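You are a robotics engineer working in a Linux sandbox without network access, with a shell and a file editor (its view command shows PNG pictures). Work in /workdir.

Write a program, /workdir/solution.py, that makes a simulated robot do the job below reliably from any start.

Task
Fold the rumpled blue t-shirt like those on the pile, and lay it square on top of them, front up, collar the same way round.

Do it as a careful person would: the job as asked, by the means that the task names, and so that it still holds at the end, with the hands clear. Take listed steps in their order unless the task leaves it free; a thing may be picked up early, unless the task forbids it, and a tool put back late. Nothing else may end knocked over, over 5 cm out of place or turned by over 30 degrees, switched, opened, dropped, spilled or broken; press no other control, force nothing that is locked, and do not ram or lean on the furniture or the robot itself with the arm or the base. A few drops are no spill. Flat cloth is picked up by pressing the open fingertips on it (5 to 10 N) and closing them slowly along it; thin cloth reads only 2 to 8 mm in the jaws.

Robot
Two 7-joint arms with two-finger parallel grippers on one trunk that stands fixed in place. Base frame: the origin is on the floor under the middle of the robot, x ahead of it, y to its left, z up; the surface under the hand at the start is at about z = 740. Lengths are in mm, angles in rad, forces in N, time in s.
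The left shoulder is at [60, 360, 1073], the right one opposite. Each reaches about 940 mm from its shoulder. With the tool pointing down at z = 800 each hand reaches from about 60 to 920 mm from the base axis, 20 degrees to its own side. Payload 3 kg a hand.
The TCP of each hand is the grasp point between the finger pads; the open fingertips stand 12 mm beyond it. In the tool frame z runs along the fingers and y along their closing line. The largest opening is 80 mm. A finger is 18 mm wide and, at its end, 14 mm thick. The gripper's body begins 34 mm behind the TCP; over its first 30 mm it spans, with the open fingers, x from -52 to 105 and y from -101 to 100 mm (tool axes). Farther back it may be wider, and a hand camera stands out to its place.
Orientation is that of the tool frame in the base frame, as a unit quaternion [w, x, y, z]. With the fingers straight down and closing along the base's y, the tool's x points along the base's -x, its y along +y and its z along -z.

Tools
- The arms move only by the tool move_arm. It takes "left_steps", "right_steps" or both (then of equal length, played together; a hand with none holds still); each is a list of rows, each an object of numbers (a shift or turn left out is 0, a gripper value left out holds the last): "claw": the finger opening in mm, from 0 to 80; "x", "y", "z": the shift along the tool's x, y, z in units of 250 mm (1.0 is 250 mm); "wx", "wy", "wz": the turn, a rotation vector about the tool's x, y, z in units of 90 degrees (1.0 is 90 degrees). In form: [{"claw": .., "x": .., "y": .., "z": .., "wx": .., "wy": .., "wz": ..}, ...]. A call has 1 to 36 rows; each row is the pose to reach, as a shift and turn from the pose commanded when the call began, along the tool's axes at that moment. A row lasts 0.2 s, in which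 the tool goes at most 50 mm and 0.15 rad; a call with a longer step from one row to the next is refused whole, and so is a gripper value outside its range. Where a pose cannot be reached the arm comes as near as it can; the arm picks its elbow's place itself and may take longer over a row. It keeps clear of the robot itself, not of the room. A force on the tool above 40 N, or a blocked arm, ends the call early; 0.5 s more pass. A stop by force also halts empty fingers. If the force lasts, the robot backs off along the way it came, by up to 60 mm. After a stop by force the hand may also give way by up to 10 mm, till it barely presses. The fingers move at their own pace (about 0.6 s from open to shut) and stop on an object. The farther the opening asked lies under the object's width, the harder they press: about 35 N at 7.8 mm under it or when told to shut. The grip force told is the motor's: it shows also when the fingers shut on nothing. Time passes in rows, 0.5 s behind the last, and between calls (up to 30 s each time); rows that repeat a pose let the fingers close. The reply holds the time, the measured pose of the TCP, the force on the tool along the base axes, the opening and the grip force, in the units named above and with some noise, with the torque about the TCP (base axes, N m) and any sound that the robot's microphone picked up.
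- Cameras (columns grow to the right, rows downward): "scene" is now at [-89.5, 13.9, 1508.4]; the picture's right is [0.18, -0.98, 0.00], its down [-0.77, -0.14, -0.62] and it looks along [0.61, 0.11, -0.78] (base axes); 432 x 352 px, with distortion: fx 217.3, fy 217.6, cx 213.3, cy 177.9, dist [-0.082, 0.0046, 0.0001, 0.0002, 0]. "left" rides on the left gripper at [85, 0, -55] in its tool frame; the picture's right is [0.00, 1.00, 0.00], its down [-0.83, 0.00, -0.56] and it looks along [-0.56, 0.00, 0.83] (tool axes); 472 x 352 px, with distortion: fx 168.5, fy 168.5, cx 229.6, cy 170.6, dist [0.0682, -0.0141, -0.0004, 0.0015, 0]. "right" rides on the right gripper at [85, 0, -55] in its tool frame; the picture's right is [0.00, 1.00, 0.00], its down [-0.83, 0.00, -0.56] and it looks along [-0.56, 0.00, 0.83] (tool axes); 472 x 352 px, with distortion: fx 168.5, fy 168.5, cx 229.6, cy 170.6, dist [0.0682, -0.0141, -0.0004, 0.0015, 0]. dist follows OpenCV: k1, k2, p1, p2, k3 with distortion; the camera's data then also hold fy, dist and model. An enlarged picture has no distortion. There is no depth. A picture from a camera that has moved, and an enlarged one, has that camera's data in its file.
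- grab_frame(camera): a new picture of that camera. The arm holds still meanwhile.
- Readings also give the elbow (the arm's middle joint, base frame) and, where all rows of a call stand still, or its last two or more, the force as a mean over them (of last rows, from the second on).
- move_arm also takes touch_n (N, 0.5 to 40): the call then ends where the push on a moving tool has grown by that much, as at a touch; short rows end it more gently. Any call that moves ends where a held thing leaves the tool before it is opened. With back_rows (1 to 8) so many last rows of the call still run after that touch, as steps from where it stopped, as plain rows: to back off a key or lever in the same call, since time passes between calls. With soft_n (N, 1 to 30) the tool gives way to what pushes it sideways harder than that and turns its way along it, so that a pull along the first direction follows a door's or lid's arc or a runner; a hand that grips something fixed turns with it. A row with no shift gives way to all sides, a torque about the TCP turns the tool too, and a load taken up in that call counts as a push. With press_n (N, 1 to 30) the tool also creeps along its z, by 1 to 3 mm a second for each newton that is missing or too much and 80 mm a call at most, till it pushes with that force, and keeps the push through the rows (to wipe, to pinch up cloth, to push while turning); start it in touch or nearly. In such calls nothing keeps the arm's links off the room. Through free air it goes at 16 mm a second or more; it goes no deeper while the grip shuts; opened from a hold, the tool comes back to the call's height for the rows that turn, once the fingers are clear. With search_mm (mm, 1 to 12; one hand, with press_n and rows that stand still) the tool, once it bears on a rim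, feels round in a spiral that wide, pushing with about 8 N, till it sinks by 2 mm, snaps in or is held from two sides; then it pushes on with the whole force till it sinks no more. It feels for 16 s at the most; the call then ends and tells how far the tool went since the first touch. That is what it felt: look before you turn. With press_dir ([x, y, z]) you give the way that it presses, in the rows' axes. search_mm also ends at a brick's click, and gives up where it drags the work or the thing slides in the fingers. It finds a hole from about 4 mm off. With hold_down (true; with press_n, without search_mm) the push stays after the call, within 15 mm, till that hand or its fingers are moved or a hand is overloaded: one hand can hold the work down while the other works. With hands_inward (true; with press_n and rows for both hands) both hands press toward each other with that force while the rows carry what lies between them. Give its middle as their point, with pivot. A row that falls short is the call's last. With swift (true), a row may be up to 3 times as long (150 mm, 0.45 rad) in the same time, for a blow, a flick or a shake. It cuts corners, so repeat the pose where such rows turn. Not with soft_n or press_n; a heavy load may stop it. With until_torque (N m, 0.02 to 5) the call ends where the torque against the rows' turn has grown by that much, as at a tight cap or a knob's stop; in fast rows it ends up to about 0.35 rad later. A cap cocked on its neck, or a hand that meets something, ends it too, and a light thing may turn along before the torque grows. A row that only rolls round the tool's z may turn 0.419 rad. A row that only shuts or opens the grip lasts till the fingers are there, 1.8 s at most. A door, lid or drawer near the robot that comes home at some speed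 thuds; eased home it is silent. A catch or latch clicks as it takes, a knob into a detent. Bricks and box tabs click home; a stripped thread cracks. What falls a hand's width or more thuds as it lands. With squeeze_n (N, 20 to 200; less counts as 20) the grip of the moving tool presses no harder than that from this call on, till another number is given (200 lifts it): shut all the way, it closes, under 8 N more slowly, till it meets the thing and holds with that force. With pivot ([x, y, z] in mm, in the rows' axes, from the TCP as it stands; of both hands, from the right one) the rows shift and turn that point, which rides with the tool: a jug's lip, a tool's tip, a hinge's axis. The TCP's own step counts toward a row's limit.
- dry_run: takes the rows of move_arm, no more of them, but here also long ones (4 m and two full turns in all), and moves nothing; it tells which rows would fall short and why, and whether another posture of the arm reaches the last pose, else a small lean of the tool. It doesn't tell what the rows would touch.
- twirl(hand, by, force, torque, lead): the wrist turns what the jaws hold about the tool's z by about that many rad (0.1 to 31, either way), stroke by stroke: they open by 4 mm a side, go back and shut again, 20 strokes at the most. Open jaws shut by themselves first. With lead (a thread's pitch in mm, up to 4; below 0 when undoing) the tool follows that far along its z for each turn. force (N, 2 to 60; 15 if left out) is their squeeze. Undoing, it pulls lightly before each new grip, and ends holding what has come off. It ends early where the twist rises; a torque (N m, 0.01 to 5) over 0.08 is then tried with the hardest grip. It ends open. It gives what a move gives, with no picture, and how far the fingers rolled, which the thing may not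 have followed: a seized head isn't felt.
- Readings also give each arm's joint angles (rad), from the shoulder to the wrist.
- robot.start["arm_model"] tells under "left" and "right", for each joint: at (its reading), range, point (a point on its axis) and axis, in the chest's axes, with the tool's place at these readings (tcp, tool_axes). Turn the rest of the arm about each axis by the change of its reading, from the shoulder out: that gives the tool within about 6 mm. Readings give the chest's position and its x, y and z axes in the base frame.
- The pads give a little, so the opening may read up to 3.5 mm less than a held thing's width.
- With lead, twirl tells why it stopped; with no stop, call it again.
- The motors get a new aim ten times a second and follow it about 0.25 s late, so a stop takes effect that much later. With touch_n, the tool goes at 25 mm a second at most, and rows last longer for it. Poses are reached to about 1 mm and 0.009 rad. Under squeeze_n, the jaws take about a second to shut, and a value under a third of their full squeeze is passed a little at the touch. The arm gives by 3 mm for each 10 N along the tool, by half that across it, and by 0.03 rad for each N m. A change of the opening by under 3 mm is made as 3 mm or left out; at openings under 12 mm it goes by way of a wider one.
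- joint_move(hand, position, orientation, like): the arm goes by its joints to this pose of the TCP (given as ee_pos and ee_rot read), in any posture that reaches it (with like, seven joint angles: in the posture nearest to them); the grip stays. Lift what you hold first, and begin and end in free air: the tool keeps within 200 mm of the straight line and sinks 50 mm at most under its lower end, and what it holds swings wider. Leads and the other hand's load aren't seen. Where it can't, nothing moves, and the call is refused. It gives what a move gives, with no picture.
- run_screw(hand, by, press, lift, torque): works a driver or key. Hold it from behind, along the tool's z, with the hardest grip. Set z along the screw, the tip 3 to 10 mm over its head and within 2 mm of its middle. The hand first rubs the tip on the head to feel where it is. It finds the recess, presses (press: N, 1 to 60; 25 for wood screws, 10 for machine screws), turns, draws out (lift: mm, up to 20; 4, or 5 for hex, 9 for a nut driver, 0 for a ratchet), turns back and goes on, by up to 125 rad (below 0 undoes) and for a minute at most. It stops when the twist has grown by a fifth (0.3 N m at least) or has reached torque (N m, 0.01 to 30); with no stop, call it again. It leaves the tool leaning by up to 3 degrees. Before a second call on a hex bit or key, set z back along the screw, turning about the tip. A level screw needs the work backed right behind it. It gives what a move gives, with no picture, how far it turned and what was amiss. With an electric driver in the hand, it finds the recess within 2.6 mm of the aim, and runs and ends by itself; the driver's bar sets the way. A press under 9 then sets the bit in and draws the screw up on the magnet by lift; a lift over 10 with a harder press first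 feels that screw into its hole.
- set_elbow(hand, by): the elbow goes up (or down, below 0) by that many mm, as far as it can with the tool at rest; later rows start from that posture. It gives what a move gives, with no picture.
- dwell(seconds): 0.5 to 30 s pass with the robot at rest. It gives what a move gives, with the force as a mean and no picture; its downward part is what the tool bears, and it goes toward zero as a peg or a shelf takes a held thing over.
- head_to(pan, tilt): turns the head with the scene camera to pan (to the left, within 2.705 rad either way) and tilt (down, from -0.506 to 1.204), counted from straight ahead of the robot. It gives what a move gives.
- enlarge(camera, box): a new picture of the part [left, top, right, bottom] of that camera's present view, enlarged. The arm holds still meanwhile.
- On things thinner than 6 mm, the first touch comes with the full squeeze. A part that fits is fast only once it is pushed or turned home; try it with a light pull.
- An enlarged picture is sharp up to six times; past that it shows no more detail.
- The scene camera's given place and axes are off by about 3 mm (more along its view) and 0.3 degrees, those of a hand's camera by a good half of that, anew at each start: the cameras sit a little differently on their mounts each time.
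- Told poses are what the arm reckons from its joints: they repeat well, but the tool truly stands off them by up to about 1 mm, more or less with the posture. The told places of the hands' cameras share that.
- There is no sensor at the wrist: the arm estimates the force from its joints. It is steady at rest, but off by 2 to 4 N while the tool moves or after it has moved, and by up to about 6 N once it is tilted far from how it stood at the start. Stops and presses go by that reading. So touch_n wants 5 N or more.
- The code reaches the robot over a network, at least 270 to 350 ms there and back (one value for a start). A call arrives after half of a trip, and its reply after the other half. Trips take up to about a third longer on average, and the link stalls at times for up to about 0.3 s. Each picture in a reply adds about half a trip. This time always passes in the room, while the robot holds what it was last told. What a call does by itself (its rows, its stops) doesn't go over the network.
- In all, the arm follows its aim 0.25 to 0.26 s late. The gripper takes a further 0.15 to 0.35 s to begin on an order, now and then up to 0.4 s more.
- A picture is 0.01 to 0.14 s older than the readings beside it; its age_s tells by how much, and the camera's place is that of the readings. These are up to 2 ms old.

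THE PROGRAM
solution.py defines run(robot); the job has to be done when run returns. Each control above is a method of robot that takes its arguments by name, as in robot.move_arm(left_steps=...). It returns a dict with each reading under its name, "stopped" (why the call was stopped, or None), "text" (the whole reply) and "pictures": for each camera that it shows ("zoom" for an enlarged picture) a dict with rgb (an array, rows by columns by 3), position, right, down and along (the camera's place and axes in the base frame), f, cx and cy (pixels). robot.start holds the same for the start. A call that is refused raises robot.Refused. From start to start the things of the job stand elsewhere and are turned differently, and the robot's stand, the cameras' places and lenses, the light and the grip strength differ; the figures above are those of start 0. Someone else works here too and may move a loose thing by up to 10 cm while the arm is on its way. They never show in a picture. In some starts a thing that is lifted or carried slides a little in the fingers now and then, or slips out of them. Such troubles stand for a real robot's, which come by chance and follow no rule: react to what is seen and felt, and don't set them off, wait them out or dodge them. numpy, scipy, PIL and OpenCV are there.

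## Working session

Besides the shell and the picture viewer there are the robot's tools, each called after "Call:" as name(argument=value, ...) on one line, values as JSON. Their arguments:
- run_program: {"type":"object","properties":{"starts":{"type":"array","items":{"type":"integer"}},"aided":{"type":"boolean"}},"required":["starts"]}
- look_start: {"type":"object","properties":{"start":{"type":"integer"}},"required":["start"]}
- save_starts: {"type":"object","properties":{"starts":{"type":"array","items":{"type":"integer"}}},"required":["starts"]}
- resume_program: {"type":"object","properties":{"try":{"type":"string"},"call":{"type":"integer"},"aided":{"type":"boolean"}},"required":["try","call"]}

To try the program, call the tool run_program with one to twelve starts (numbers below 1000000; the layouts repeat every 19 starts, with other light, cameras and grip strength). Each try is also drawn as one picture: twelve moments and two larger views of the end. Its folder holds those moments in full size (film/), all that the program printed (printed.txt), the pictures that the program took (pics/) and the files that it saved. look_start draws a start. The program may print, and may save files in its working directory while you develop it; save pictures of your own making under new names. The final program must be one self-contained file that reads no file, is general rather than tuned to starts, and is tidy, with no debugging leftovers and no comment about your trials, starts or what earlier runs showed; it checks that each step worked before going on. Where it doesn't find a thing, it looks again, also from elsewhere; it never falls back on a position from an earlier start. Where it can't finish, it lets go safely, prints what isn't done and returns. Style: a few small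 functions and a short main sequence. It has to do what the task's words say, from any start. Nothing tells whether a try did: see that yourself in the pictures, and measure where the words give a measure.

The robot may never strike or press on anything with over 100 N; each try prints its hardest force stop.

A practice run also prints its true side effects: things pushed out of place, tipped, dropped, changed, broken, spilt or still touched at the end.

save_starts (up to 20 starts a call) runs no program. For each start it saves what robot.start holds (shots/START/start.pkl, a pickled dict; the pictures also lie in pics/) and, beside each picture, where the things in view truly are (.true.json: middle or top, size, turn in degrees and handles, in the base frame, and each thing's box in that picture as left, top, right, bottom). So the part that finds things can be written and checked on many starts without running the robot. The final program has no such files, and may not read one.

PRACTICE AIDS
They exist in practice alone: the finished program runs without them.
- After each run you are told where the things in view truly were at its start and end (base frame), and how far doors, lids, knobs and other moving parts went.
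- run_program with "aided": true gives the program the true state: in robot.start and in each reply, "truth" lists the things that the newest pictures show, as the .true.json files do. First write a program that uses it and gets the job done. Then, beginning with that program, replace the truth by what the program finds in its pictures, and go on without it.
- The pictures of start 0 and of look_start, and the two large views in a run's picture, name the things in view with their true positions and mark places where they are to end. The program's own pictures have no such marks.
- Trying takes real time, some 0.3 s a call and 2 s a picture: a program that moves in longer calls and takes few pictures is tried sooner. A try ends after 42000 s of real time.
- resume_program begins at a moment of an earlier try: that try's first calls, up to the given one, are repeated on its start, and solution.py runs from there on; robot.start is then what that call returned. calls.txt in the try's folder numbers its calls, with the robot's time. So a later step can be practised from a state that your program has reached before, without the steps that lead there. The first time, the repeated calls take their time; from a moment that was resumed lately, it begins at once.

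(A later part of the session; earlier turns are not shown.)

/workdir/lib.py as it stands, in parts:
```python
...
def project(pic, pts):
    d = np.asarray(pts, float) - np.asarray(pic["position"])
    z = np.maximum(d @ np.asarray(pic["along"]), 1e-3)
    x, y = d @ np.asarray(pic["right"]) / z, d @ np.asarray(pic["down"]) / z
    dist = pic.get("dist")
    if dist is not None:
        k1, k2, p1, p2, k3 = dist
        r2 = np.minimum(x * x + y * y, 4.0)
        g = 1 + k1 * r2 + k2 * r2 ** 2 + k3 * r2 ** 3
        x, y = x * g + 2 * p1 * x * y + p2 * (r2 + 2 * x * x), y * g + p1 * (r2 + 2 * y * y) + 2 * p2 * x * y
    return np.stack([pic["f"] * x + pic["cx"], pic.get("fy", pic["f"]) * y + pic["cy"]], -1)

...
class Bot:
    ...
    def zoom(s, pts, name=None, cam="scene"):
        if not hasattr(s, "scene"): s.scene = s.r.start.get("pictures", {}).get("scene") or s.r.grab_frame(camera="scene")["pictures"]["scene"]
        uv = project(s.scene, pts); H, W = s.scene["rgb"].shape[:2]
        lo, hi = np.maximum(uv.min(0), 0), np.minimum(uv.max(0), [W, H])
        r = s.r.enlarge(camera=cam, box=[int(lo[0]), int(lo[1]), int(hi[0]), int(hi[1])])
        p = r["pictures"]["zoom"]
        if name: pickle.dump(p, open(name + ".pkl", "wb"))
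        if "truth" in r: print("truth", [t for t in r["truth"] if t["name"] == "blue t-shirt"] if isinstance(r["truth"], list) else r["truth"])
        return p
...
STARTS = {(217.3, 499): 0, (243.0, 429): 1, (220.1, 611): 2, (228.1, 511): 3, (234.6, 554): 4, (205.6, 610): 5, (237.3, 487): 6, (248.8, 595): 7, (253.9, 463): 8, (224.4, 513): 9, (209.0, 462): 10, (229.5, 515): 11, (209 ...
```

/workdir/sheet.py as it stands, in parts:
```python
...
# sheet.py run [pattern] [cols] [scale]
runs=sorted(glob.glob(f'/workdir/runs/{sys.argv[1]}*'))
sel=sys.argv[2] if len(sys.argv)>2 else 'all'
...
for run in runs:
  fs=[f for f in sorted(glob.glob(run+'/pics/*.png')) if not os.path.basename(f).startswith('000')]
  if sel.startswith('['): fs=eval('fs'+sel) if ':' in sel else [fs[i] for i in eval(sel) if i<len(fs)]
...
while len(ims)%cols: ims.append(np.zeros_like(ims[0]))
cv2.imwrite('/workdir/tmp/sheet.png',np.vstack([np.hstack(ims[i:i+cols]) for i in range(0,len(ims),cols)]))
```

```bash
cd /workdir; cat > core.py <<'E'
import cv2
import numpy as np
from scipy import ndimage
from scipy.spatial.transform import Rotation

HANDS = ("left", "right")
SIDE = {"left": 1, "right": -1}
SHOULDER = {"left": np.array([60.0, 360.0, 1073.0]), "right": np.array([60.0, -360.0, 1073.0])}
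DOWN = np.diag([-1.0, 1.0, -1.0])
TABLE = 740.0
CELL = 2.0
GRID = np.stack(np.meshgrid(np.arange(150, 1150, CELL), np.arange(-800, 800, CELL), indexing="ij"), -1)


class Failed(Exception):
    """A step did not work."""


def unit(v):
    return np.asarray(v, float) / np.linalg.norm(v)


def left_of(v):
    return np.array([-v[1], v[0]])


def heading(v):
    return np.degrees(np.arctan2(v[1], v[0]))


def at(p, height):
    return np.array([p[0], p[1], TABLE + height])


# ---------------------------------------------------------------- arms

def tool(yaw=0.0, lean=(0.0, 0.0)):
    """Fingers down, turned by yaw, then swung toward the level vector lean by its length (degrees)."""
    turn = Rotation.from_rotvec([lean[1], -lean[0], 0.0], degrees=True) * Rotation.from_euler("z", yaw, degrees=True)
    return turn.as_matrix() @ DOWN


def strain(hand, p, rot):
    """How far the wrist would lie outside its easy range of distances from the shoulder."""
    d = p - 207 * rot[:, 2] - SHOULDER[hand]
    along = d @ rot[:, 2]
    span = np.hypot(np.linalg.norm(d - along * rot[:, 2]) - 88, along)
    return max(0.0, span - 700, 250 - span)


def pose(hand, p, yaw, toward=None, leans=range(-40, 71)):
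    """The pose at p that leans least along toward (by default away from the shoulder) and is within reach."""
    toward = unit((p - SHOULDER[hand])[:2]) if toward is None else toward
    lean = min(leans, key=lambda a: strain(hand, p, tool(yaw, a * toward)) + 0.1 * abs(a))
    return p, tool(yaw, lean * toward)


def low_pose(hand, p, yaw):
    """As pose, but with both fingertips level and the hand's camera clear of the table."""
    return pose(hand, p, yaw, tool(yaw)[:2, 0], range(-24, 41))


class Arms:
    def __init__(self, robot):
        self.robot, self.state = robot, robot.start

    def now(self, hand):
        w, x, y, z = self.state[hand + "_ee_rot"]
        return np.array(self.state[hand + "_ee_pos"]), Rotation.from_quat([x, y, z, w]).as_matrix()

    def rows(self, hand, track):
        p0, r0 = self.now(hand)
        rows = []
        for p, rot, claw in track:
            step = [*(r0.T @ (p - p0) / 250), *(Rotation.from_matrix(r0.T @ rot).as_rotvec() / (np.pi / 2))]
            rows.append(dict(zip(("x", "y", "z", "wx", "wy", "wz"), map(float, step))))
            if claw is not None:
                rows[-1]["claw"] = float(claw)
        return rows

    def play(self, tracks, **options):
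        self.state = self.robot.move_arm(**{h + "_steps": self.rows(h, t) for h, t in tracks.items()}, **options)

    def go(self, ways, claw=None, step=45.0, rest=0):
        """Take each hand through its list of poses, in step with the other."""
        tracks = {h: [(*self.now(h), claw)] for h in ways}
        for goals in zip(*ways.values()):
            legs = {h: (*tracks[h][-1][:2], p, Rotation.from_matrix(tracks[h][-1][1].T @ rot).as_rotvec())
                    for h, (p, rot) in zip(ways, goals)}
            n = 1 + int(max(max(np.linalg.norm(p - p0) / step, np.linalg.norm(w) / 0.135) for p0, _, p, w in legs.values()))
            for h, (p0, r0, p, w) in legs.items():
                tracks[h] += [(p0 + (p - p0) * k, r0 @ Rotation.from_rotvec(w * k).as_matrix(), claw)
                              for k in np.arange(1, n + 1) / n]
        tracks = {h: t[1:] + t[-1:] * rest for h, t in tracks.items()}
        for i in range(0, len(next(iter(tracks.values()))), 22):
            part = {h: t[i:i + 22] for h, t in tracks.items()}
            self.play(part)
            miss = max(np.linalg.norm(self.now(h)[0] - t[-1][0]) for h, t in part.items())
            if self.state["stopped"] or miss > 25:
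                raise Failed(self.state["stopped"] or "a hand fell %.0f mm short" % miss)

    def claw(self, hands, openings, **options):
        self.play({h: [(*self.now(h), w) for w in openings] for h in hands}, **options)

    def picture(self, camera):
        return self.robot.grab_frame(camera=camera)["pictures"][camera]


# ---------------------------------------------------------------- pictures

def project(pic, points):
    d = points - pic["position"]
    depth = np.maximum(d @ pic["along"], 1.0)
    x, y = d @ pic["right"] / depth, d @ pic["down"] / depth
    k1, k2, p1, p2, k3 = pic.get("dist", np.zeros(5))
    r2 = np.minimum(x * x + y * y, 4.0)
    bend = 1 + k1 * r2 + k2 * r2 ** 2 + k3 * r2 ** 3
    x, y = x * bend + 2 * p1 * x * y + p2 * (r2 + 2 * x * x), y * bend + p1 * (r2 + 2 * y * y) + 2 * p2 * x * y
    return pic["f"] * x + pic["cx"], pic.get("fy", pic["f"]) * y + pic["cy"]


def from_above(pic, height):
    """The picture redrawn on GRID for things that high over the table; black where it shows nothing."""
    u, v = project(pic, np.dstack([GRID, np.full(GRID.shape[:2], TABLE + height)]))
    return cv2.remap(pic["rgb"], u.astype(np.float32), v.astype(np.float32), cv2.INTER_LINEAR)


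def blue_and_wood(view):
    """Masks of the blue cloth and of the wooden top, by a split of the colours that follows the light."""
    rgb = cv2.GaussianBlur(view.astype(np.float32), (0, 0), 0.8)
    tint = (rgb[..., 2] - rgb[..., 0]) / (rgb[..., 2] + rgb[..., 0] + 20)
    lit = tint[rgb.sum(-1) > 150]
    blue, wood = np.percentile(lit, 97), np.percentile(lit, 10)
    share = (tint - wood) / (blue - wood)
    core = ndimage.binary_opening(share > 0.75, iterations=3)
    return ndimage.binary_dilation(core, iterations=4, mask=share > 0.5), share < 0.25


def patches(mask, least=15000):
    """The connected parts of a mask, each as an array of points, the largest first."""
    labels, _ = ndimage.label(ndimage.binary_fill_holes(mask))
    sizes = np.bincount(labels.ravel())[1:] * CELL ** 2
    return [GRID[labels == i + 1] for i in np.argsort(-sizes) if sizes[i] >= least]
E
cat > t1.py <<'E'
from core import *
import pickle,json
ims=[]
for s in range(20):
    d=pickle.load(open(f'shots/{s}/start.pkl','rb'))
    v=from_above(d['pictures']['scene'],10)
    b,w=blue_and_wood(v)
    P=patches(b); W=patches(ndimage.binary_opening(w,iterations=2))
    t=W[0]; 
    print(s,[(len(p)*4//1000,p.mean(0).round().tolist()) for p in P], 'table',np.percentile(t[:,0],0.2),np.percentile(t[:,1],[0.2,99.8]))
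    o=v.copy()
    for m,c in ((b,(255,0,0)),(w,(0,255,0))):
        cs,_=cv2.findContours(m.astype(np.uint8),cv2.RETR_LIST,cv2.CHAIN_APPROX_NONE); cv2.drawContours(o,cs,-1,c,2)
    ims.append(cv2.resize(o[::-1,::-1],None,fx=.5,fy=.5,interpolation=cv2.INTER_AREA))
cv2.imwrite('tmp/all.png',np.vstack([np.hstack(ims[i*4:i*4+4]) for i in range(5)])[...,::-1])
E
python3 t1.py
```

```text
0 [(195, [557.0, 72.0]), (107, [532.0, -395.0])] table 298.0 [-800.  580.]
1 [(191, [513.0, 137.0]), (105, [474.0, -338.0])] table 250.0 [-652.  632.]
2 [(196, [662.0, 117.0]), (107, [590.0, -385.0])] table 342.0 [-798.  592.]
3 [(193, [544.0, 8.0]), (106, [478.0, -489.0])] table 252.0 [-798.  484.]
4 [(195, [544.0, 42.0]), (107, [473.0, -440.0])] table 246.0 [-798.  534.]
5 [(198, [519.0, 47.0]), (108, [483.0, -442.0])] table 252.0 [-798.  538.]
6 [(194, [540.0, 104.0]), (107, [481.0, -394.0])] table 256.0 [-790.  584.]
7 [(194, [547.0, 43.0]), (105, [479.0, -436.0])] table 254.0 [-798.  536.]
8 [(195, [536.0, 94.0]), (105, [479.0, -385.0])] table 252.0 [-786.  590.]
9 [(195, [531.0, 79.0]), (104, [474.0, -383.0])] table 248.0 [-798.  590.]
10 [(193, [661.0, 83.0]), (105, [580.0, -385.0])] table 348.0 [-798.  590.]
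11 [(198, [521.0, -46.0]), (110, [485.0, -499.0])] table 256.0 [-800.  490.]
12 [(192, [549.0, -23.0]), (106, [474.0, -491.0])] table 250.0 [-798.  476.]
13 [(190, [592.0, -21.0]), (106, [520.0, -491.0])] table 296.0 [-800.  480.]
14 [(198, [537.0, 156.0]), (108, [484.0, -350.0])] table 254.0 [-704.  628.]
15 [(197, [588.0, 42.0]), (106, [526.0, -441.0])] table 298.0 [-798.  536.]
16 [(192, [537.0, 68.0]), (108, [475.0, -447.0])] table 250.0 [-788.  526.]
17 [(195, [539.0, -9.0]), (107, [478.0, -493.0])] table 168.0 [-800.  486.]
18 [(197, [536.0, 25.0]), (107, [479.0, -440.0])] table 254.0 [-798.  538.]
19 [(200, [563.0, 67.0]), (110, [534.0, -406.0])] table 300.0 [-800.  582.]
```

View /workdir/tmp/all.png

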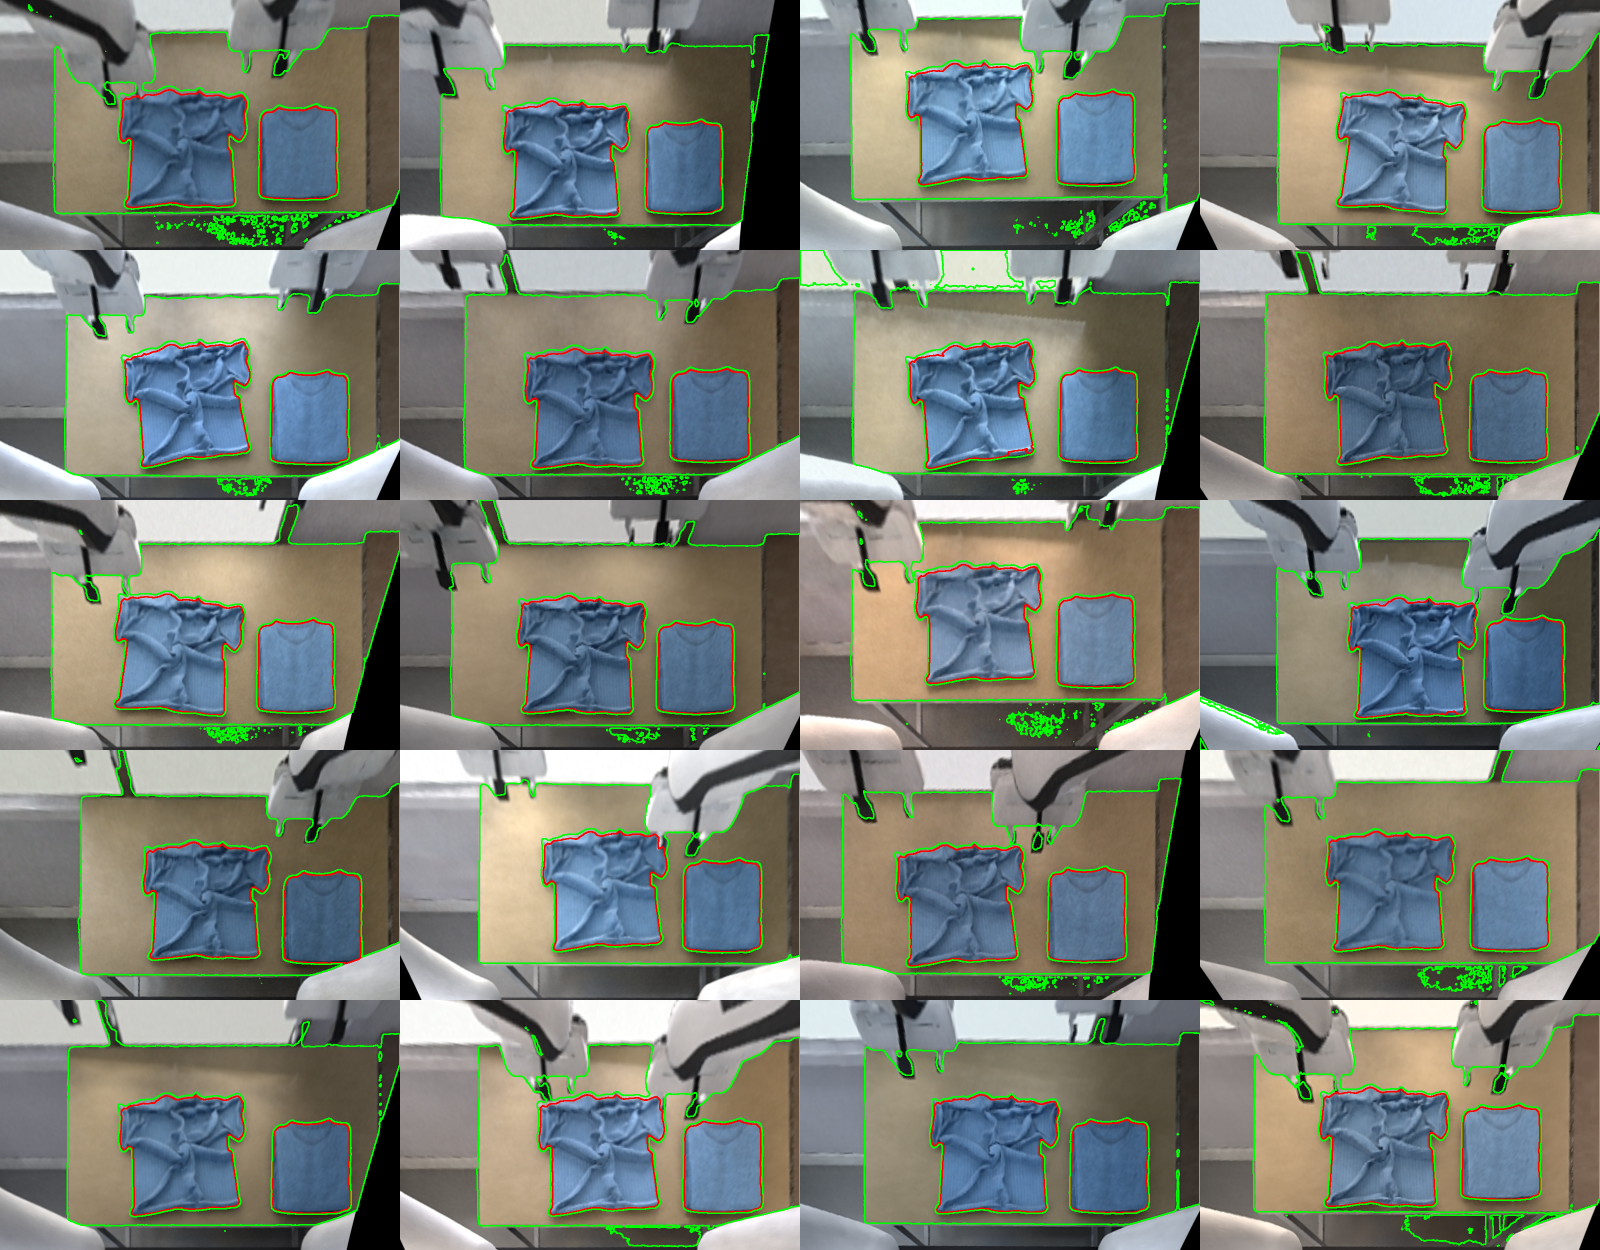

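```bash
cd /workdir; cat > dev.py <<'E'


# ---------------------------------------------------------------- dev hooks
import time as _time, pickle as _pickle, traceback as _tb
_T0 = _time.time(); _N = [0]
def log(*a):
    with open("log.txt", "a") as f:
        print(*[np.round(x, 1).tolist() if isinstance(x, (np.ndarray, float, np.floating)) else x for x in a], file=f)

class Spy:
    def __init__(s, r): s.r = r; s.start = r.start; s.Refused = r.Refused; s.clock = r.start.get("clock", 0)
    def __getattr__(s, name):
        def call(**kw):
            out = getattr(s.r, name)(**kw); _N[0] += 1
            if "left_ee_pos" in out:
                s.clock = out["clock"]
                extra = out["text"].split("head pan, tilt")[-1].split("\n", 1)[1:] 
                log(f"#{_N[0]} {name} t={out['clock']:.1f}/{_time.time()-_T0:.0f}", *[f"{h[0]}{np.round(out[h+'_ee_pos']).astype(int).tolist()} F{out[h+'_wrist_force']} o{out[h+'_opening']}" for h in HANDS], *[e.replace("\n", " | ")[:300] for e in extra])
            if out.get("pictures") and out.get("truth"):
                t = out["truth"]; t = t if isinstance(t, list) else t["things"]
                for x in t:
                    if x["name"] == "blue t-shirt": log("   truth", {k: v for k, v in x.items() if k not in ("name", "corners", "box", "centre")})
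            return out
        return call

def snap(arms, name, x0=230, x1=900, y0=-250, y1=500, h1=0):
    if not hasattr(arms, "scene0"): arms.scene0 = arms.picture("scene")
    u, v = project(arms.scene0, np.array([[x, y, z] for x in (x0, x1) for y in (y0, y1) for z in (TABLE, TABLE + h1)], float))
    p = arms.robot.enlarge(camera="scene", box=[int(max(u.min(), 0)), int(max(v.min(), 0)), int(min(u.max(), 432)), int(min(v.max(), 352))])["pictures"]["zoom"]
    _N[0] += 0
    cv2.imwrite(f"s{_N[0]:03d}_{name}.png", p["rgb"][..., ::-1].copy())
    return p

def draw(name, view, mask=None, marks=(), lines=()):
    o = view.copy()
    if mask is not None:
        cs, _ = cv2.findContours(mask.astype(np.uint8), cv2.RETR_LIST, cv2.CHAIN_APPROX_NONE); cv2.drawContours(o, cs, -1, (255, 0, 0), 1)
    px = lambda p: (int(round((p[1] - GRID[0, 0, 1]) / CELL)), int(round((p[0] - GRID[0, 0, 0]) / CELL)))
    for p in marks: cv2.circle(o, px(p), 2, (255, 255, 0), -1)
    for a, b in lines: cv2.line(o, px(a), px(b), (0, 255, 0), 1)
    cv2.imwrite(f"v{_N[0]:03d}_{name}.png", np.ascontiguousarray(o[::-1, ::-1, ::-1]))

def start_no(robot):
    return STARTS.get((round(float(robot.start["pictures"]["scene"]["f"]), 1), round(robot.start["left_ee_pos"][0])), -1)

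def run(robot):
    try:
        main(Spy(robot))
    except Exception as e:
        log(_tb.format_exc()); print("EXC", repr(e)[:200])
E
grep "^STARTS" lib.py >> dev.py
cat > mk.sh <<'E'
#!/bin/bash
cd /workdir; cat core.py "$@" dev.py > solution.py; python3 -m py_compile solution.py
E
cat > steps.py <<'E'


def overview(arms):
    blue, wood = blue_and_wood(from_above(arms.picture("scene"), 10))
    shirt, pile = patches(blue)[:2]
    top = patches(ndimage.binary_opening(wood, iterations=4))[0]
    edge = np.median([top[top[:, 1] == y, 0].min() for y in np.unique(shirt[:, 1]) if (top[:, 1] == y).any()])
    return shirt, pile, edge


def view_pose(p, height=460):
    rot = tool(0, (-15, 0))
    return at(p, height) - rot @ [85, 0, -55], rot


def survey(arms, centre, height, name="survey", apart=200):
    arms.go({h: [view_pose(centre + [0, SIDE[h] * apart])] for h in HANDS}, rest=1)
    views = [from_above(arms.picture(h), height) for h in HANDS]
    half = GRID[..., 1] > centre[1]
    mask = np.where(half, *[blue_and_wood(v)[0] for v in views])
    survey.view = np.where(half[..., None], *views); survey.mask = mask
    return min(patches(mask), key=lambda p: np.linalg.norm(p - centre, axis=1).min())


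def tip(points, direction):
    """The point of a patch that lies farthest in this direction."""
    reach = points @ unit(direction)
    return points[reach > reach.max() - 3].mean(0)


def spot(hand, p, yaw, height):
    """The pose whose fingertips are that high over p."""
    _, rot = low_pose(hand, at(p, height + 12), yaw)
    return at(p, height + 9 * abs(rot[2, 0])) - 12 * rot[:, 2], rot


def pinch(arms, spots, opening, thick=3):
    arms.go({h: [spot(h, p, yaw, 110), spot(h, p, yaw, 50)] for h, (p, yaw) in spots.items()}, claw=opening)
    for h in spots: arms.picture(h)
    arms.go({h: [spot(h, p, yaw, thick + 5)] for h, (p, yaw) in spots.items()}, step=25)
    arms.claw(spots, [opening] * 4 + [0, 0], press_n=7)


def let_go(arms, hands, opening=35):
    arms.claw(hands, [opening] * 2)
    arms.go({h: [pose(h, arms.now(h)[0] + [0, 0, 90], heading(-arms.now(h)[1][:2, 0]))] for h in hands}, step=30)
E
cat > ex/e4.py <<'E'

def main(robot):
    arms = Arms(robot); no = start_no(robot)
    shirt, pile, edge = overview(arms)
    shirt = survey(arms, shirt.mean(0) - [40, 0], 6)
    c = {h: tip(shirt, (-1, SIDE[h])) for h in HANDS}
    draw("start", survey.view, survey.mask, c.values())
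    u = unit(c["left"] - c["right"]); v = -left_of(u)
    log("corners", c["left"], c["right"], "edge", edge)
    inset = [12, 16][no % 2]
    pinch(arms, {h: (c[h] + inset * unit(v - SIDE[h] * u), heading(v) + SIDE[h] * 45) for h in HANDS}, 40)
    yc = max(pile[:, 1].max() + 315, 20)
    half = [225, 230, 235][no % 3]
    log("inset", inset, "half", half, "yc", yc)
    held = lambda x, z, y=yc, half=half: {h: pose(h, at((x, y + SIDE[h] * half), z), SIDE[h] * 45) for h in HANDS}
    def path(*P, **kw): arms.go({h: [p[h] for p in P] for h in HANDS}, **kw)
    m = (c["left"] + c["right"]) / 2
    path({h: pose(h, arms.now(h)[0] + [20, 0, 50], heading(v) + SIDE[h] * 45) for h in HANDS}, held(m[0] + 150, 300, (m[1] + yc) / 2, 222), held(m[0] + 120, 690), held(edge - 25, 690), rest=2)
    snap(arms, "hang", edge - 40, edge + 100, yc - 300, yc + 300, 690)
    xc = edge + 30
    path(held(edge - 15, 560), held(xc + 250, 420), held(xc + 490, 260))
    snap(arms, "drag", edge - 20, edge + 600, yc - 350, yc + 350)
    for h in HANDS: arms.picture(h)
    path(held(xc + 390, 270), held(xc + 250, 180), held(xc + 150, 60), held(xc + 135, 25), step=35)
    snap(arms, "fold", edge - 20, edge + 500, yc - 350, yc + 350)
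    for h in HANDS: arms.picture(h)
    let_go(arms, HANDS)
    shirt = survey(arms, np.array([xc + 186, yc]), 6)
    draw("folded", survey.view, survey.mask)
    snap(arms, "folded", edge - 20, edge + 500, yc - 350, yc + 350)
    log("extent", shirt.min(0), shirt.max(0))
E
./mk.sh steps.py ex/e4.py
cat > sh.py <<'E'
import sys,glob,cv2,numpy as np,os,re
# sh.py run regex cols scale [crop r0 r1 c0 c1]
runs=sorted(glob.glob(f'/workdir/runs/{sys.argv[1]}*'),key=lambda r:[int(x) for x in re.findall(r'\d+',os.path.basename(r))])
cols=int(sys.argv[3]); sc=float(sys.argv[4]); ims=[]
for run in runs:
  for f in sorted(glob.glob(run+'/*.png'))+sorted(glob.glob(run+'/pics/*.png')):
    if not re.search(sys.argv[2],f[len(run)+1:]): continue
    im=cv2.imread(f)
    if os.path.basename(f).startswith('v'):
        x0,x1,y0,y1=map(int,sys.argv[5:9]) if len(sys.argv)>5 else (200,900,-350,550)
        im=im[(1150-x1)//2:(1150-x0)//2,(800-y1)//2:(800-y0)//2]
    im=cv2.resize(im,None,fx=sc,fy=sc,interpolation=cv2.INTER_CUBIC if sc>1 else cv2.INTER_AREA)
    cv2.putText(im,os.path.basename(run)[4:].replace('start','')+' '+os.path.basename(f)[:-4],(4,14),0,0.45,(0,255,255),1); ims.append(im)
H=max(i.shape[0] for i in ims); W=max(i.shape[1] for i in ims)
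ims=[cv2.copyMakeBorder(i,0,H-i.shape[0],0,W-i.shape[1],0) for i in ims]
while len(ims)%cols: ims.append(np.zeros_like(ims[0]))
cv2.imwrite('/workdir/tmp/sheet.png',np.vstack([np.hstack(ims[i:i+cols]) for i in range(0,len(ims),cols)]))
E
```

```text
(no output)
```

Call:
run_program(starts=[0,1,2,3,4,11], aided=true)

```text
start 0: the program ran to its end; ended at 38 s after 27 calls; force stops 0; side effects: none; picture: runs/007_start0/film.png
truly, at the start (base frame, mm): blue t-shirt middle [578.0, 74.0, 751.0], its own corners (two of the hem, then the upper outer ends) [[332.0, 305.0, 742.0], [336.0, -136.0, 741.0], [716.0, -185.0, 762.0], [723.0, 306.0, 741.0]], the middle of its top edge [736.0, 60.0, 742.0], 56% lying open; folded blue t-shirt middle [524.0, -384.0, 769.0], turned -89.0 degrees; folded blue t-shirt middle [541.0, -379.0, 749.0], turned -91.0 degrees
truly, at the end (base frame, mm): blue t-shirt middle [540.0, 75.0, 746.0], its own corners (two of the hem, then the upper outer ends) [[484.0, 313.0, 753.0], [455.0, -163.0, 750.0], [447.0, -205.0, 772.0], [449.0, 345.0, 760.0]], the middle of its top edge [340.0, 81.0, 742.0], 54% lying open; folded blue t-shirt middle [524.0, -384.0, 769.0], turned -89.0 degrees

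start 1: the program ran to its end; ended at 42 s after 27 calls; force stops 0; side effects: none; picture: runs/007_start1/film.png
truly, at the start (base frame, mm): blue t-shirt middle [539.0, 136.0, 751.0], its own corners (two of the hem, then the upper outer ends) [[289.0, 362.0, 742.0], [300.0, -79.0, 741.0], [681.0, -120.0, 762.0], [679.0, 371.0, 741.0]], the middle of its top edge [697.0, 125.0, 742.0], 55% lying open; folded blue t-shirt middle [474.0, -334.0, 769.0], turned -89.0 degrees; folded blue t-shirt middle [491.0, -329.0, 749.0], turned -91.0 degrees
truly, at the end (base frame, mm): blue t-shirt middle [483.0, 127.0, 746.0], its own corners (two of the hem, then the upper outer ends) [[423.0, 374.0, 751.0], [393.0, -94.0, 745.0], [399.0, -147.0, 763.0], [389.0, 400.0, 754.0]], the middle of its top edge [289.0, 125.0, 742.0], 52% lying open; folded blue t-shirt middle [474.0, -334.0, 769.0], turned -89.0 degrees

start 2: the program ran to its end; ended at 40 s after 27 calls; force stops 0; side effects: none; picture: runs/007_start2/film.png
truly, at the start (base frame, mm): blue t-shirt middle [676.0, 109.0, 751.0], its own corners (two of the hem, then the upper outer ends) [[417.0, 324.0, 742.0], [448.0, -117.0, 741.0], [830.0, -140.0, 763.0], [806.0, 349.0, 741.0]], the middle of its top edge [835.0, 104.0, 742.0], 56% lying open; folded blue t-shirt middle [574.0, -384.0, 769.0], turned -89.0 degrees; folded blue t-shirt middle [591.0, -379.0, 749.0], turned -91.0 degrees
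truly, at the end (base frame, mm): blue t-shirt middle [582.0, 80.0, 746.0], its own corners (two of the hem, then the upper outer ends) [[517.0, 322.0, 751.0], [513.0, -163.0, 747.0], [489.0, -194.0, 764.0], [479.0, 332.0, 750.0]], the middle of its top edge [382.0, 79.0, 742.0], 53% lying open; folded blue t-shirt middle [574.0, -384.0, 769.0], turned -89.0 degrees

start 3: the program ran to its end; ended at 39 s after 27 calls; force stops 0; side effects: none; picture: runs/007_start3/film.png
truly, at the start (base frame, mm): blue t-shirt middle [563.0, 4.0, 751.0], its own corners (two of the hem, then the upper outer ends) [[337.0, 253.0, 742.0], [305.0, -187.0, 741.0], [681.0, -265.0, 763.0], [726.0, 224.0, 741.0]], the middle of its top edge [720.0, -23.0, 742.0], 56% lying open; folded blue t-shirt middle [474.0, -484.0, 769.0], turned -89.0 degrees; folded blue t-shirt middle [491.0, -479.0, 749.0], turned -91.0 degrees
truly, at the end (base frame, mm): blue t-shirt middle [490.0, 16.0, 746.0], its own corners (two of the hem, then the upper outer ends) [[432.0, 259.0, 751.0], [408.0, -218.0, 748.0], [404.0, -261.0, 769.0], [390.0, 279.0, 753.0]], the middle of its top edge [289.0, 10.0, 742.0], 53% lying open

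start 4: the program ran to its end; ended at 45 s after 27 calls; force stops 0; side effects: none; picture: runs/007_start4/film.png
truly, at the start (base frame, mm): blue t-shirt middle [568.0, 43.0, 751.0], its own corners (two of the hem, then the upper outer ends) [[292.0, 237.0, 742.0], [358.0, -200.0, 741.0], [741.0, -194.0, 763.0], [679.0, 293.0, 741.0]], the middle of its top edge [727.0, 51.0, 742.0], 56% lying open; folded blue t-shirt middle [474.0, -434.0, 769.0], turned -89.0 degrees; folded blue t-shirt middle [491.0, -429.0, 749.0], turned -91.0 degrees
truly, at the end (base frame, mm): blue t-shirt middle [478.0, 42.0, 746.0], its own corners (two of the hem, then the upper outer ends) [[417.0, 267.0, 746.0], [413.0, -213.0, 751.0], [372.0, -221.0, 760.0], [402.0, 320.0, 773.0]], the middle of its top edge [281.0, 57.0, 742.0], 53% lying open; folded blue t-shirt middle [474.0, -434.0, 769.0], turned -89.0 degrees

start 11: the program ran to its end; ended at 42 s after 27 calls; force stops 0; side effects: none; picture: runs/007_start11/film.png
truly, at the start (base frame, mm): blue t-shirt middle [534.0, -46.0, 751.0], its own corners (two of the hem, then the upper outer ends) [[284.0, 180.0, 742.0], [296.0, -261.0, 741.0], [676.0, -304.0, 760.0], [674.0, 189.0, 741.0]], the middle of its top edge [692.0, -57.0, 742.0], 56% lying open; folded blue t-shirt middle [474.0, -484.0, 769.0], turned -89.0 degrees; folded blue t-shirt middle [491.0, -479.0, 749.0], turned -91.0 degrees
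truly, at the end (base frame, mm): blue t-shirt middle [489.0, 22.0, 746.0], its own corners (two of the hem, then the upper outer ends) [[426.0, 262.0, 748.0], [417.0, -227.0, 746.0], [407.0, -309.0, 745.0], [394.0, 298.0, 756.0]], the middle of its top edge [286.0, 24.0, 742.0], 56% lying open
```

```bash
cd /workdir; cat runs/007_start1/log.txt | cut -c1-260; python3 sh.py 007 '^v.*folded|^s.*(hang|drag)' 6 0.7
```

```text
   truth {'top_z': 785.0, 'own_corners': [[289.0, 362.0, 742.0], [300.0, -79.0, 741.0], [681.0, -120.0, 762.0], [679.0, 371.0, 741.0]], 'lies_open': 0.55, 'neck': [697.0, 125.0, 742.0]}
#2 move_arm t=2.4/2 l[541, 337, 1125] F[-1.3, 0.4, -0.7] o80.1 r[542, -63, 1125] F[0.1, 0.8, 1.6] o80.1
   truth {'top_z': 785.0, 'own_corners': [[289.0, 362.0, 742.0], [300.0, -79.0, 741.0], [681.0, -120.0, 762.0], [679.0, 371.0, 741.0]], 'lies_open': 0.55, 'neck': [697.0, 125.0, 742.0]}
   truth {'top_z': 785.0, 'own_corners': [[289.0, 362.0, 742.0], [300.0, -79.0, 741.0], [681.0, -120.0, 762.0], [679.0, 371.0, 741.0]], 'lies_open': 0.55, 'neck': [697.0, 125.0, 742.0]}
corners [266.8, 352.2] [311.7, -75.6] edge 248.0
#5 move_arm t=6.6/5 l[282, 347, 806] F[-2.3, -0.6, 0.0] o40.0 r[321, -64, 802] F[-1.4, -0.3, 1.8] o40.0
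   truth {'top_z': 785.0, 'own_corners': [[289.0, 362.0, 742.0], [300.0, -79.0, 741.0], [681.0, -120.0, 762.0], [679.0, 371.0, 741.0]], 'lies_open': 0.55, 'neck': [697.0, 125.0, 742.0]}
   truth {'top_z': 785.0, 'own_corners': [[289.0, 362.0, 742.0], [300.0, -79.0, 741.0], [681.0, -120.0, 762.0], [679.0, 371.0, 741.0]], 'lies_open': 0.55, 'neck': [697.0, 125.0, 742.0]}
#8 move_arm t=8.9/14 l[285, 348, 763] F[-1.3, -1.0, 0.9] o40.0 r[322, -63, 760] F[0.2, 0.5, 1.3] o40.0
#9 move_arm t=15.7/120 l[282, 344, 758] F[0.6, 1.1, 7.7] o4.5 r[323, -63, 754] F[0.8, 0.4, 6.8] o3.9
inset 16 half 230 yc 129.0
#10 move_arm t=21.0/209 l[297, 360, 1427] F[1.0, -1.4, -0.9] o4.2 r[297, -100, 1427] F[-0.2, 1.5, -0.3] o3.9
#11 move_arm t=22.6/232 l[223, 360, 1430] F[-0.6, -2.1, -1.4] o4.2 r[223, -101, 1430] F[-0.4, 2.6, -0.1] o3.9
   truth {'top_z': 1438.0, 'own_corners': [[235.0, 377.0, 1418.0], [200.0, -94.0, 1403.0], [216.0, -159.0, 919.0], [203.0, 392.0, 911.0]], 'lies_open': 0.09, 'neck': [188.0, 127.0, 810.0]}
   truth {'top_z': 1438.0, 'own_corners': [[235.0, 377.0, 1418.0], [200.0, -94.0, 1403.0], [254.0, -122.0, 915.0], [252.0, 367.0, 909.0]], 'lies_open': 0.14, 'neck': [255.0, 127.0, 808.0]}
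#14 move_arm t=28.1/315 l[768, 361, 1002] F[0.1, -1.7, -0.9] o4.2 r[768, -97, 1004] F[-0.7, 3.9, 1.8] o3.9
   truth {'top_z': 1010.0, 'own_corners': [[778.0, 379.0, 989.0], [746.0, -91.0, 975.0], [399.0, -148.0, 763.0], [389.0, 398.0, 761.0]], 'lies_open': 0.69, 'neck': [289.0, 125.0, 742.0]}
   truth {'top_z': 1010.0, 'own_corners': [[778.0, 379.0, 989.0], [747.0, -91.0, 975.0], [399.0, -148.0, 763.0], [389.0, 398.0, 761.0]], 'lies_open': 0.69, 'neck': [289.0, 125.0, 742.0]}
   truth {'top_z': 1010.0, 'own_corners': [[778.0, 379.0, 989.0], [747.0, -91.0, 975.0], [399.0, -148.0, 763.0], [389.0, 398.0, 761.0]], 'lies_open': 0.69, 'neck': [289.0, 125.0, 742.0]}
#18 move_arm t=33.4/421 l[412, 360, 766] F[1.2, -1.3, 2.3] o4.2 r[414, -100, 764] F[-0.4, 2.7, 2.8] o3.9
   truth {'top_z': 773.0, 'own_corners': [[422.0, 380.0, 757.0], [396.0, -92.0, 744.0], [399.0, -148.0, 763.0], [389.0, 397.0, 756.0]], 'lies_open': 0.52, 'neck': [289.0, 125.0, 742.0]}
   truth {'top_z': 773.0, 'own_corners': [[422.0, 380.0, 757.0], [396.0, -92.0, 744.0], [399.0, -148.0, 763.0], [389.0, 397.0, 756.0]], 'lies_open': 0.52, 'neck': [289.0, 125.0, 742.0]}
   truth {'top_z': 773.0, 'own_corners': [[422.0, 380.0, 757.0], [396.0, -92.0, 744.0], [399.0, -148.0, 763.0], [389.0, 397.0, 756.0]], 'lies_open': 0.52, 'neck': [289.0, 125.0, 742.0]}
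#22 move_arm t=36.5/466 l[412, 359, 765] F[0.6, 0.6, 0.4] o35.3 r[414, -100, 764] F[-0.6, 1.5, 2.1] o34.7
#23 move_arm t=38.1/479 l[413, 360, 855] F[-0.8, 0.9, -1.1] o35.3 r[414, -101, 853] F[0.1, -1.8, -0.5] o34.7
#24 move_arm t=40.6/480 l[532, 328, 1124] F[-1.7, 0.9, -1.2] o35.3 r[533, -71, 1125] F[2.0, -1.0, 2.2] o34.7
   truth {'top_z': 771.0, 'own_corners': [[423.0, 374.0, 751.0], [393.0, -94.0, 745.0], [399.0, -147.0, 763.0], [389.0, 400.0, 754.0]], 'lies_open': 0.52, 'neck': [289.0, 125.0, 742.0]}
   truth {'top_z': 771.0, 'own_corners': [[423.0, 374.0, 751.0], [393.0, -94.0, 745.0], [399.0, -147.0, 763.0], [389.0, 400.0, 754.0]], 'lies_open': 0.52, 'neck': [289.0, 125.0, 742.0]}
   truth {'top_z': 771.0, 'own_corners': [[423.0, 374.0, 751.0], [393.0, -94.0, 745.0], [399.0, -147.0, 763.0], [389.0, 400.0, 754.0]], 'lies_open': 0.52, 'neck': [289.0, 125.0, 742.0]}
extent [274.0, -180.0] [654.0, 424.0]
```

View /workdir/tmp/sheet.png

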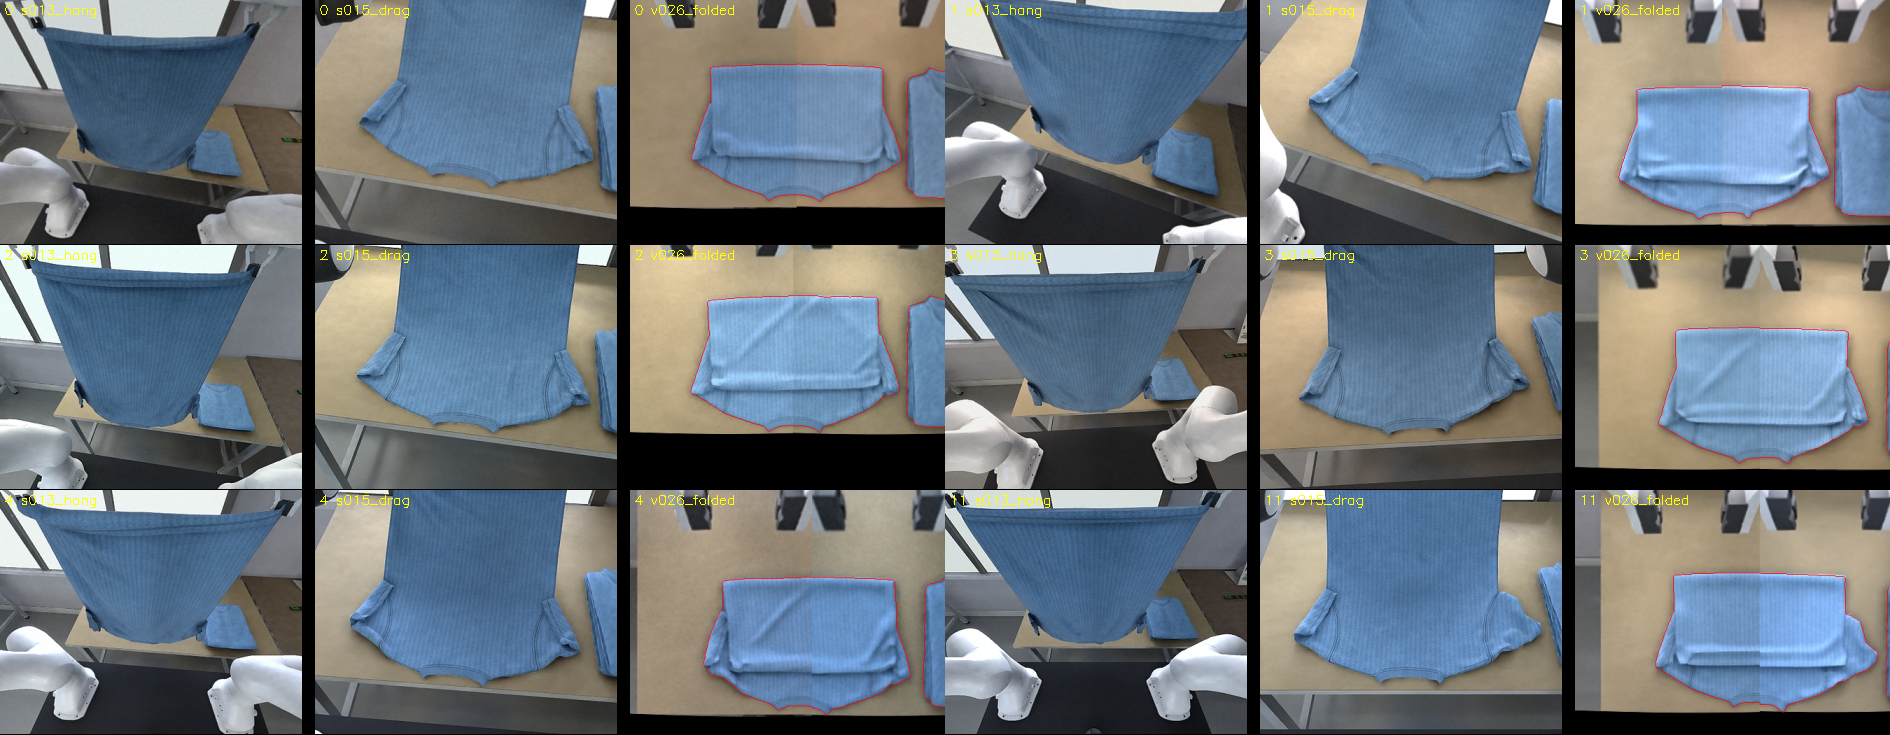

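```bash
cd /workdir; for s in 0 1 2 3 4 11; do echo "== $s"; grep -hE "^(corners|inset|extent)|^#(9|10) " runs/007_start$s/log.txt | cut -c1-200; done; python3 sh.py 007 '^v.*folded' 3 1.6 220 800 -320 460
```

```text
== 0
corners [309.1, 292.5] [324.4, -132.0] edge 298.0
#9 move_arm t=11.8/53 l[320, 287, 760] F[4.8, -0.4, 4.8] o3.1 r[334, -122, 755] F[-0.3, 1.9, 5.7] o3.7
inset 12 half 225 yc 73.0
#10 move_arm t=17.0/130 l[277, 296, 1429] F[1.2, -1.1, 0.7] o3.1 r[273, -151, 1428] F[0.6, -0.5, -1.2] o3.7
extent [324.0, -226.0] [716.0, 374.0]
== 1
corners [266.8, 352.2] [311.7, -75.6] edge 248.0
#9 move_arm t=15.7/120 l[282, 344, 758] F[0.6, 1.1, 7.7] o4.5 r[323, -63, 754] F[0.8, 0.4, 6.8] o3.9
inset 16 half 230 yc 129.0
#10 move_arm t=21.0/209 l[297, 360, 1427] F[1.0, -1.4, -0.9] o4.2 r[297, -100, 1427] F[-0.2, 1.5, -0.3] o3.9
extent [274.0, -180.0] [654.0, 424.0]
== 2
corners [413.3, 318.7] [434.4, -114.0] edge 354.0
#9 move_arm t=12.6/51 l[422, 311, 756] F[0.7, 0.6, 6.4] o3.9 r[443, -104, 756] F[-1.5, -1.3, 6.1] o3.9
inset 12 half 235 yc 83.0
#10 move_arm t=17.9/129 l[330, 315, 1427] F[0.3, -2.3, 0.9] o3.9 r[329, -149, 1427] F[-0.2, 0.9, 0.8] o3.9
extent [364.0, -220.0] [754.0, 376.0]
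== 3
corners [314.6, 242.2] [295.2, -186.8] edge 252.0
#9 move_arm t=11.7/49 l[328, 231, 758] F[0.4, 0.0, 5.9] o3.5 r[309, -176, 756] F[2.4, -1.6, 9.1] o3.8
inset 16 half 225 yc 20
#10 move_arm t=17.8/141 l[228, 243, 1428] F[-0.6, -0.9, 0.7] o3.5 r[230, -204, 1429] F[0.1, 1.5, -1.8] o3.8
extent [276.0, -290.0] [664.0, 310.0]
== 4
corners [297.4, 225.2] [344.0, -197.5] edge 246.0
#9 move_arm t=16.2/120 l[309, 219, 757] F[1.9, 0.4, 10.8] o3.7 r[352, -186, 755] F[-0.8, 0.2, 5.7] o3.8
inset 12 half 230 yc 29.0
#10 move_arm t=21.6/209 l[352, 257, 1428] F[0.7, 0.2, -0.6] o3.6 r[355, -199, 1427] F[-1.0, 0.0, -0.7] o3.7
extent [254.0, -252.0] [650.0, 340.0]
== 11
corners [272.5, 169.8] [284.4, -258.0] edge 256.0
#9 move_arm t=15.8/118 l[286, 159, 758] F[-0.5, -0.4, 7.9] o7.0 r[297, -247, 758] F[0.6, 1.9, 8.0] o4.5
inset 16 half 235 yc 20
#10 move_arm t=21.1/210 l[274, 254, 1428] F[-0.4, -3.4, -4.7] o6.7 r[274, -218, 1428] F[0.9, 2.3, 0.3] o4.3
extent [264.0, -316.0] [662.0, 318.0]
```

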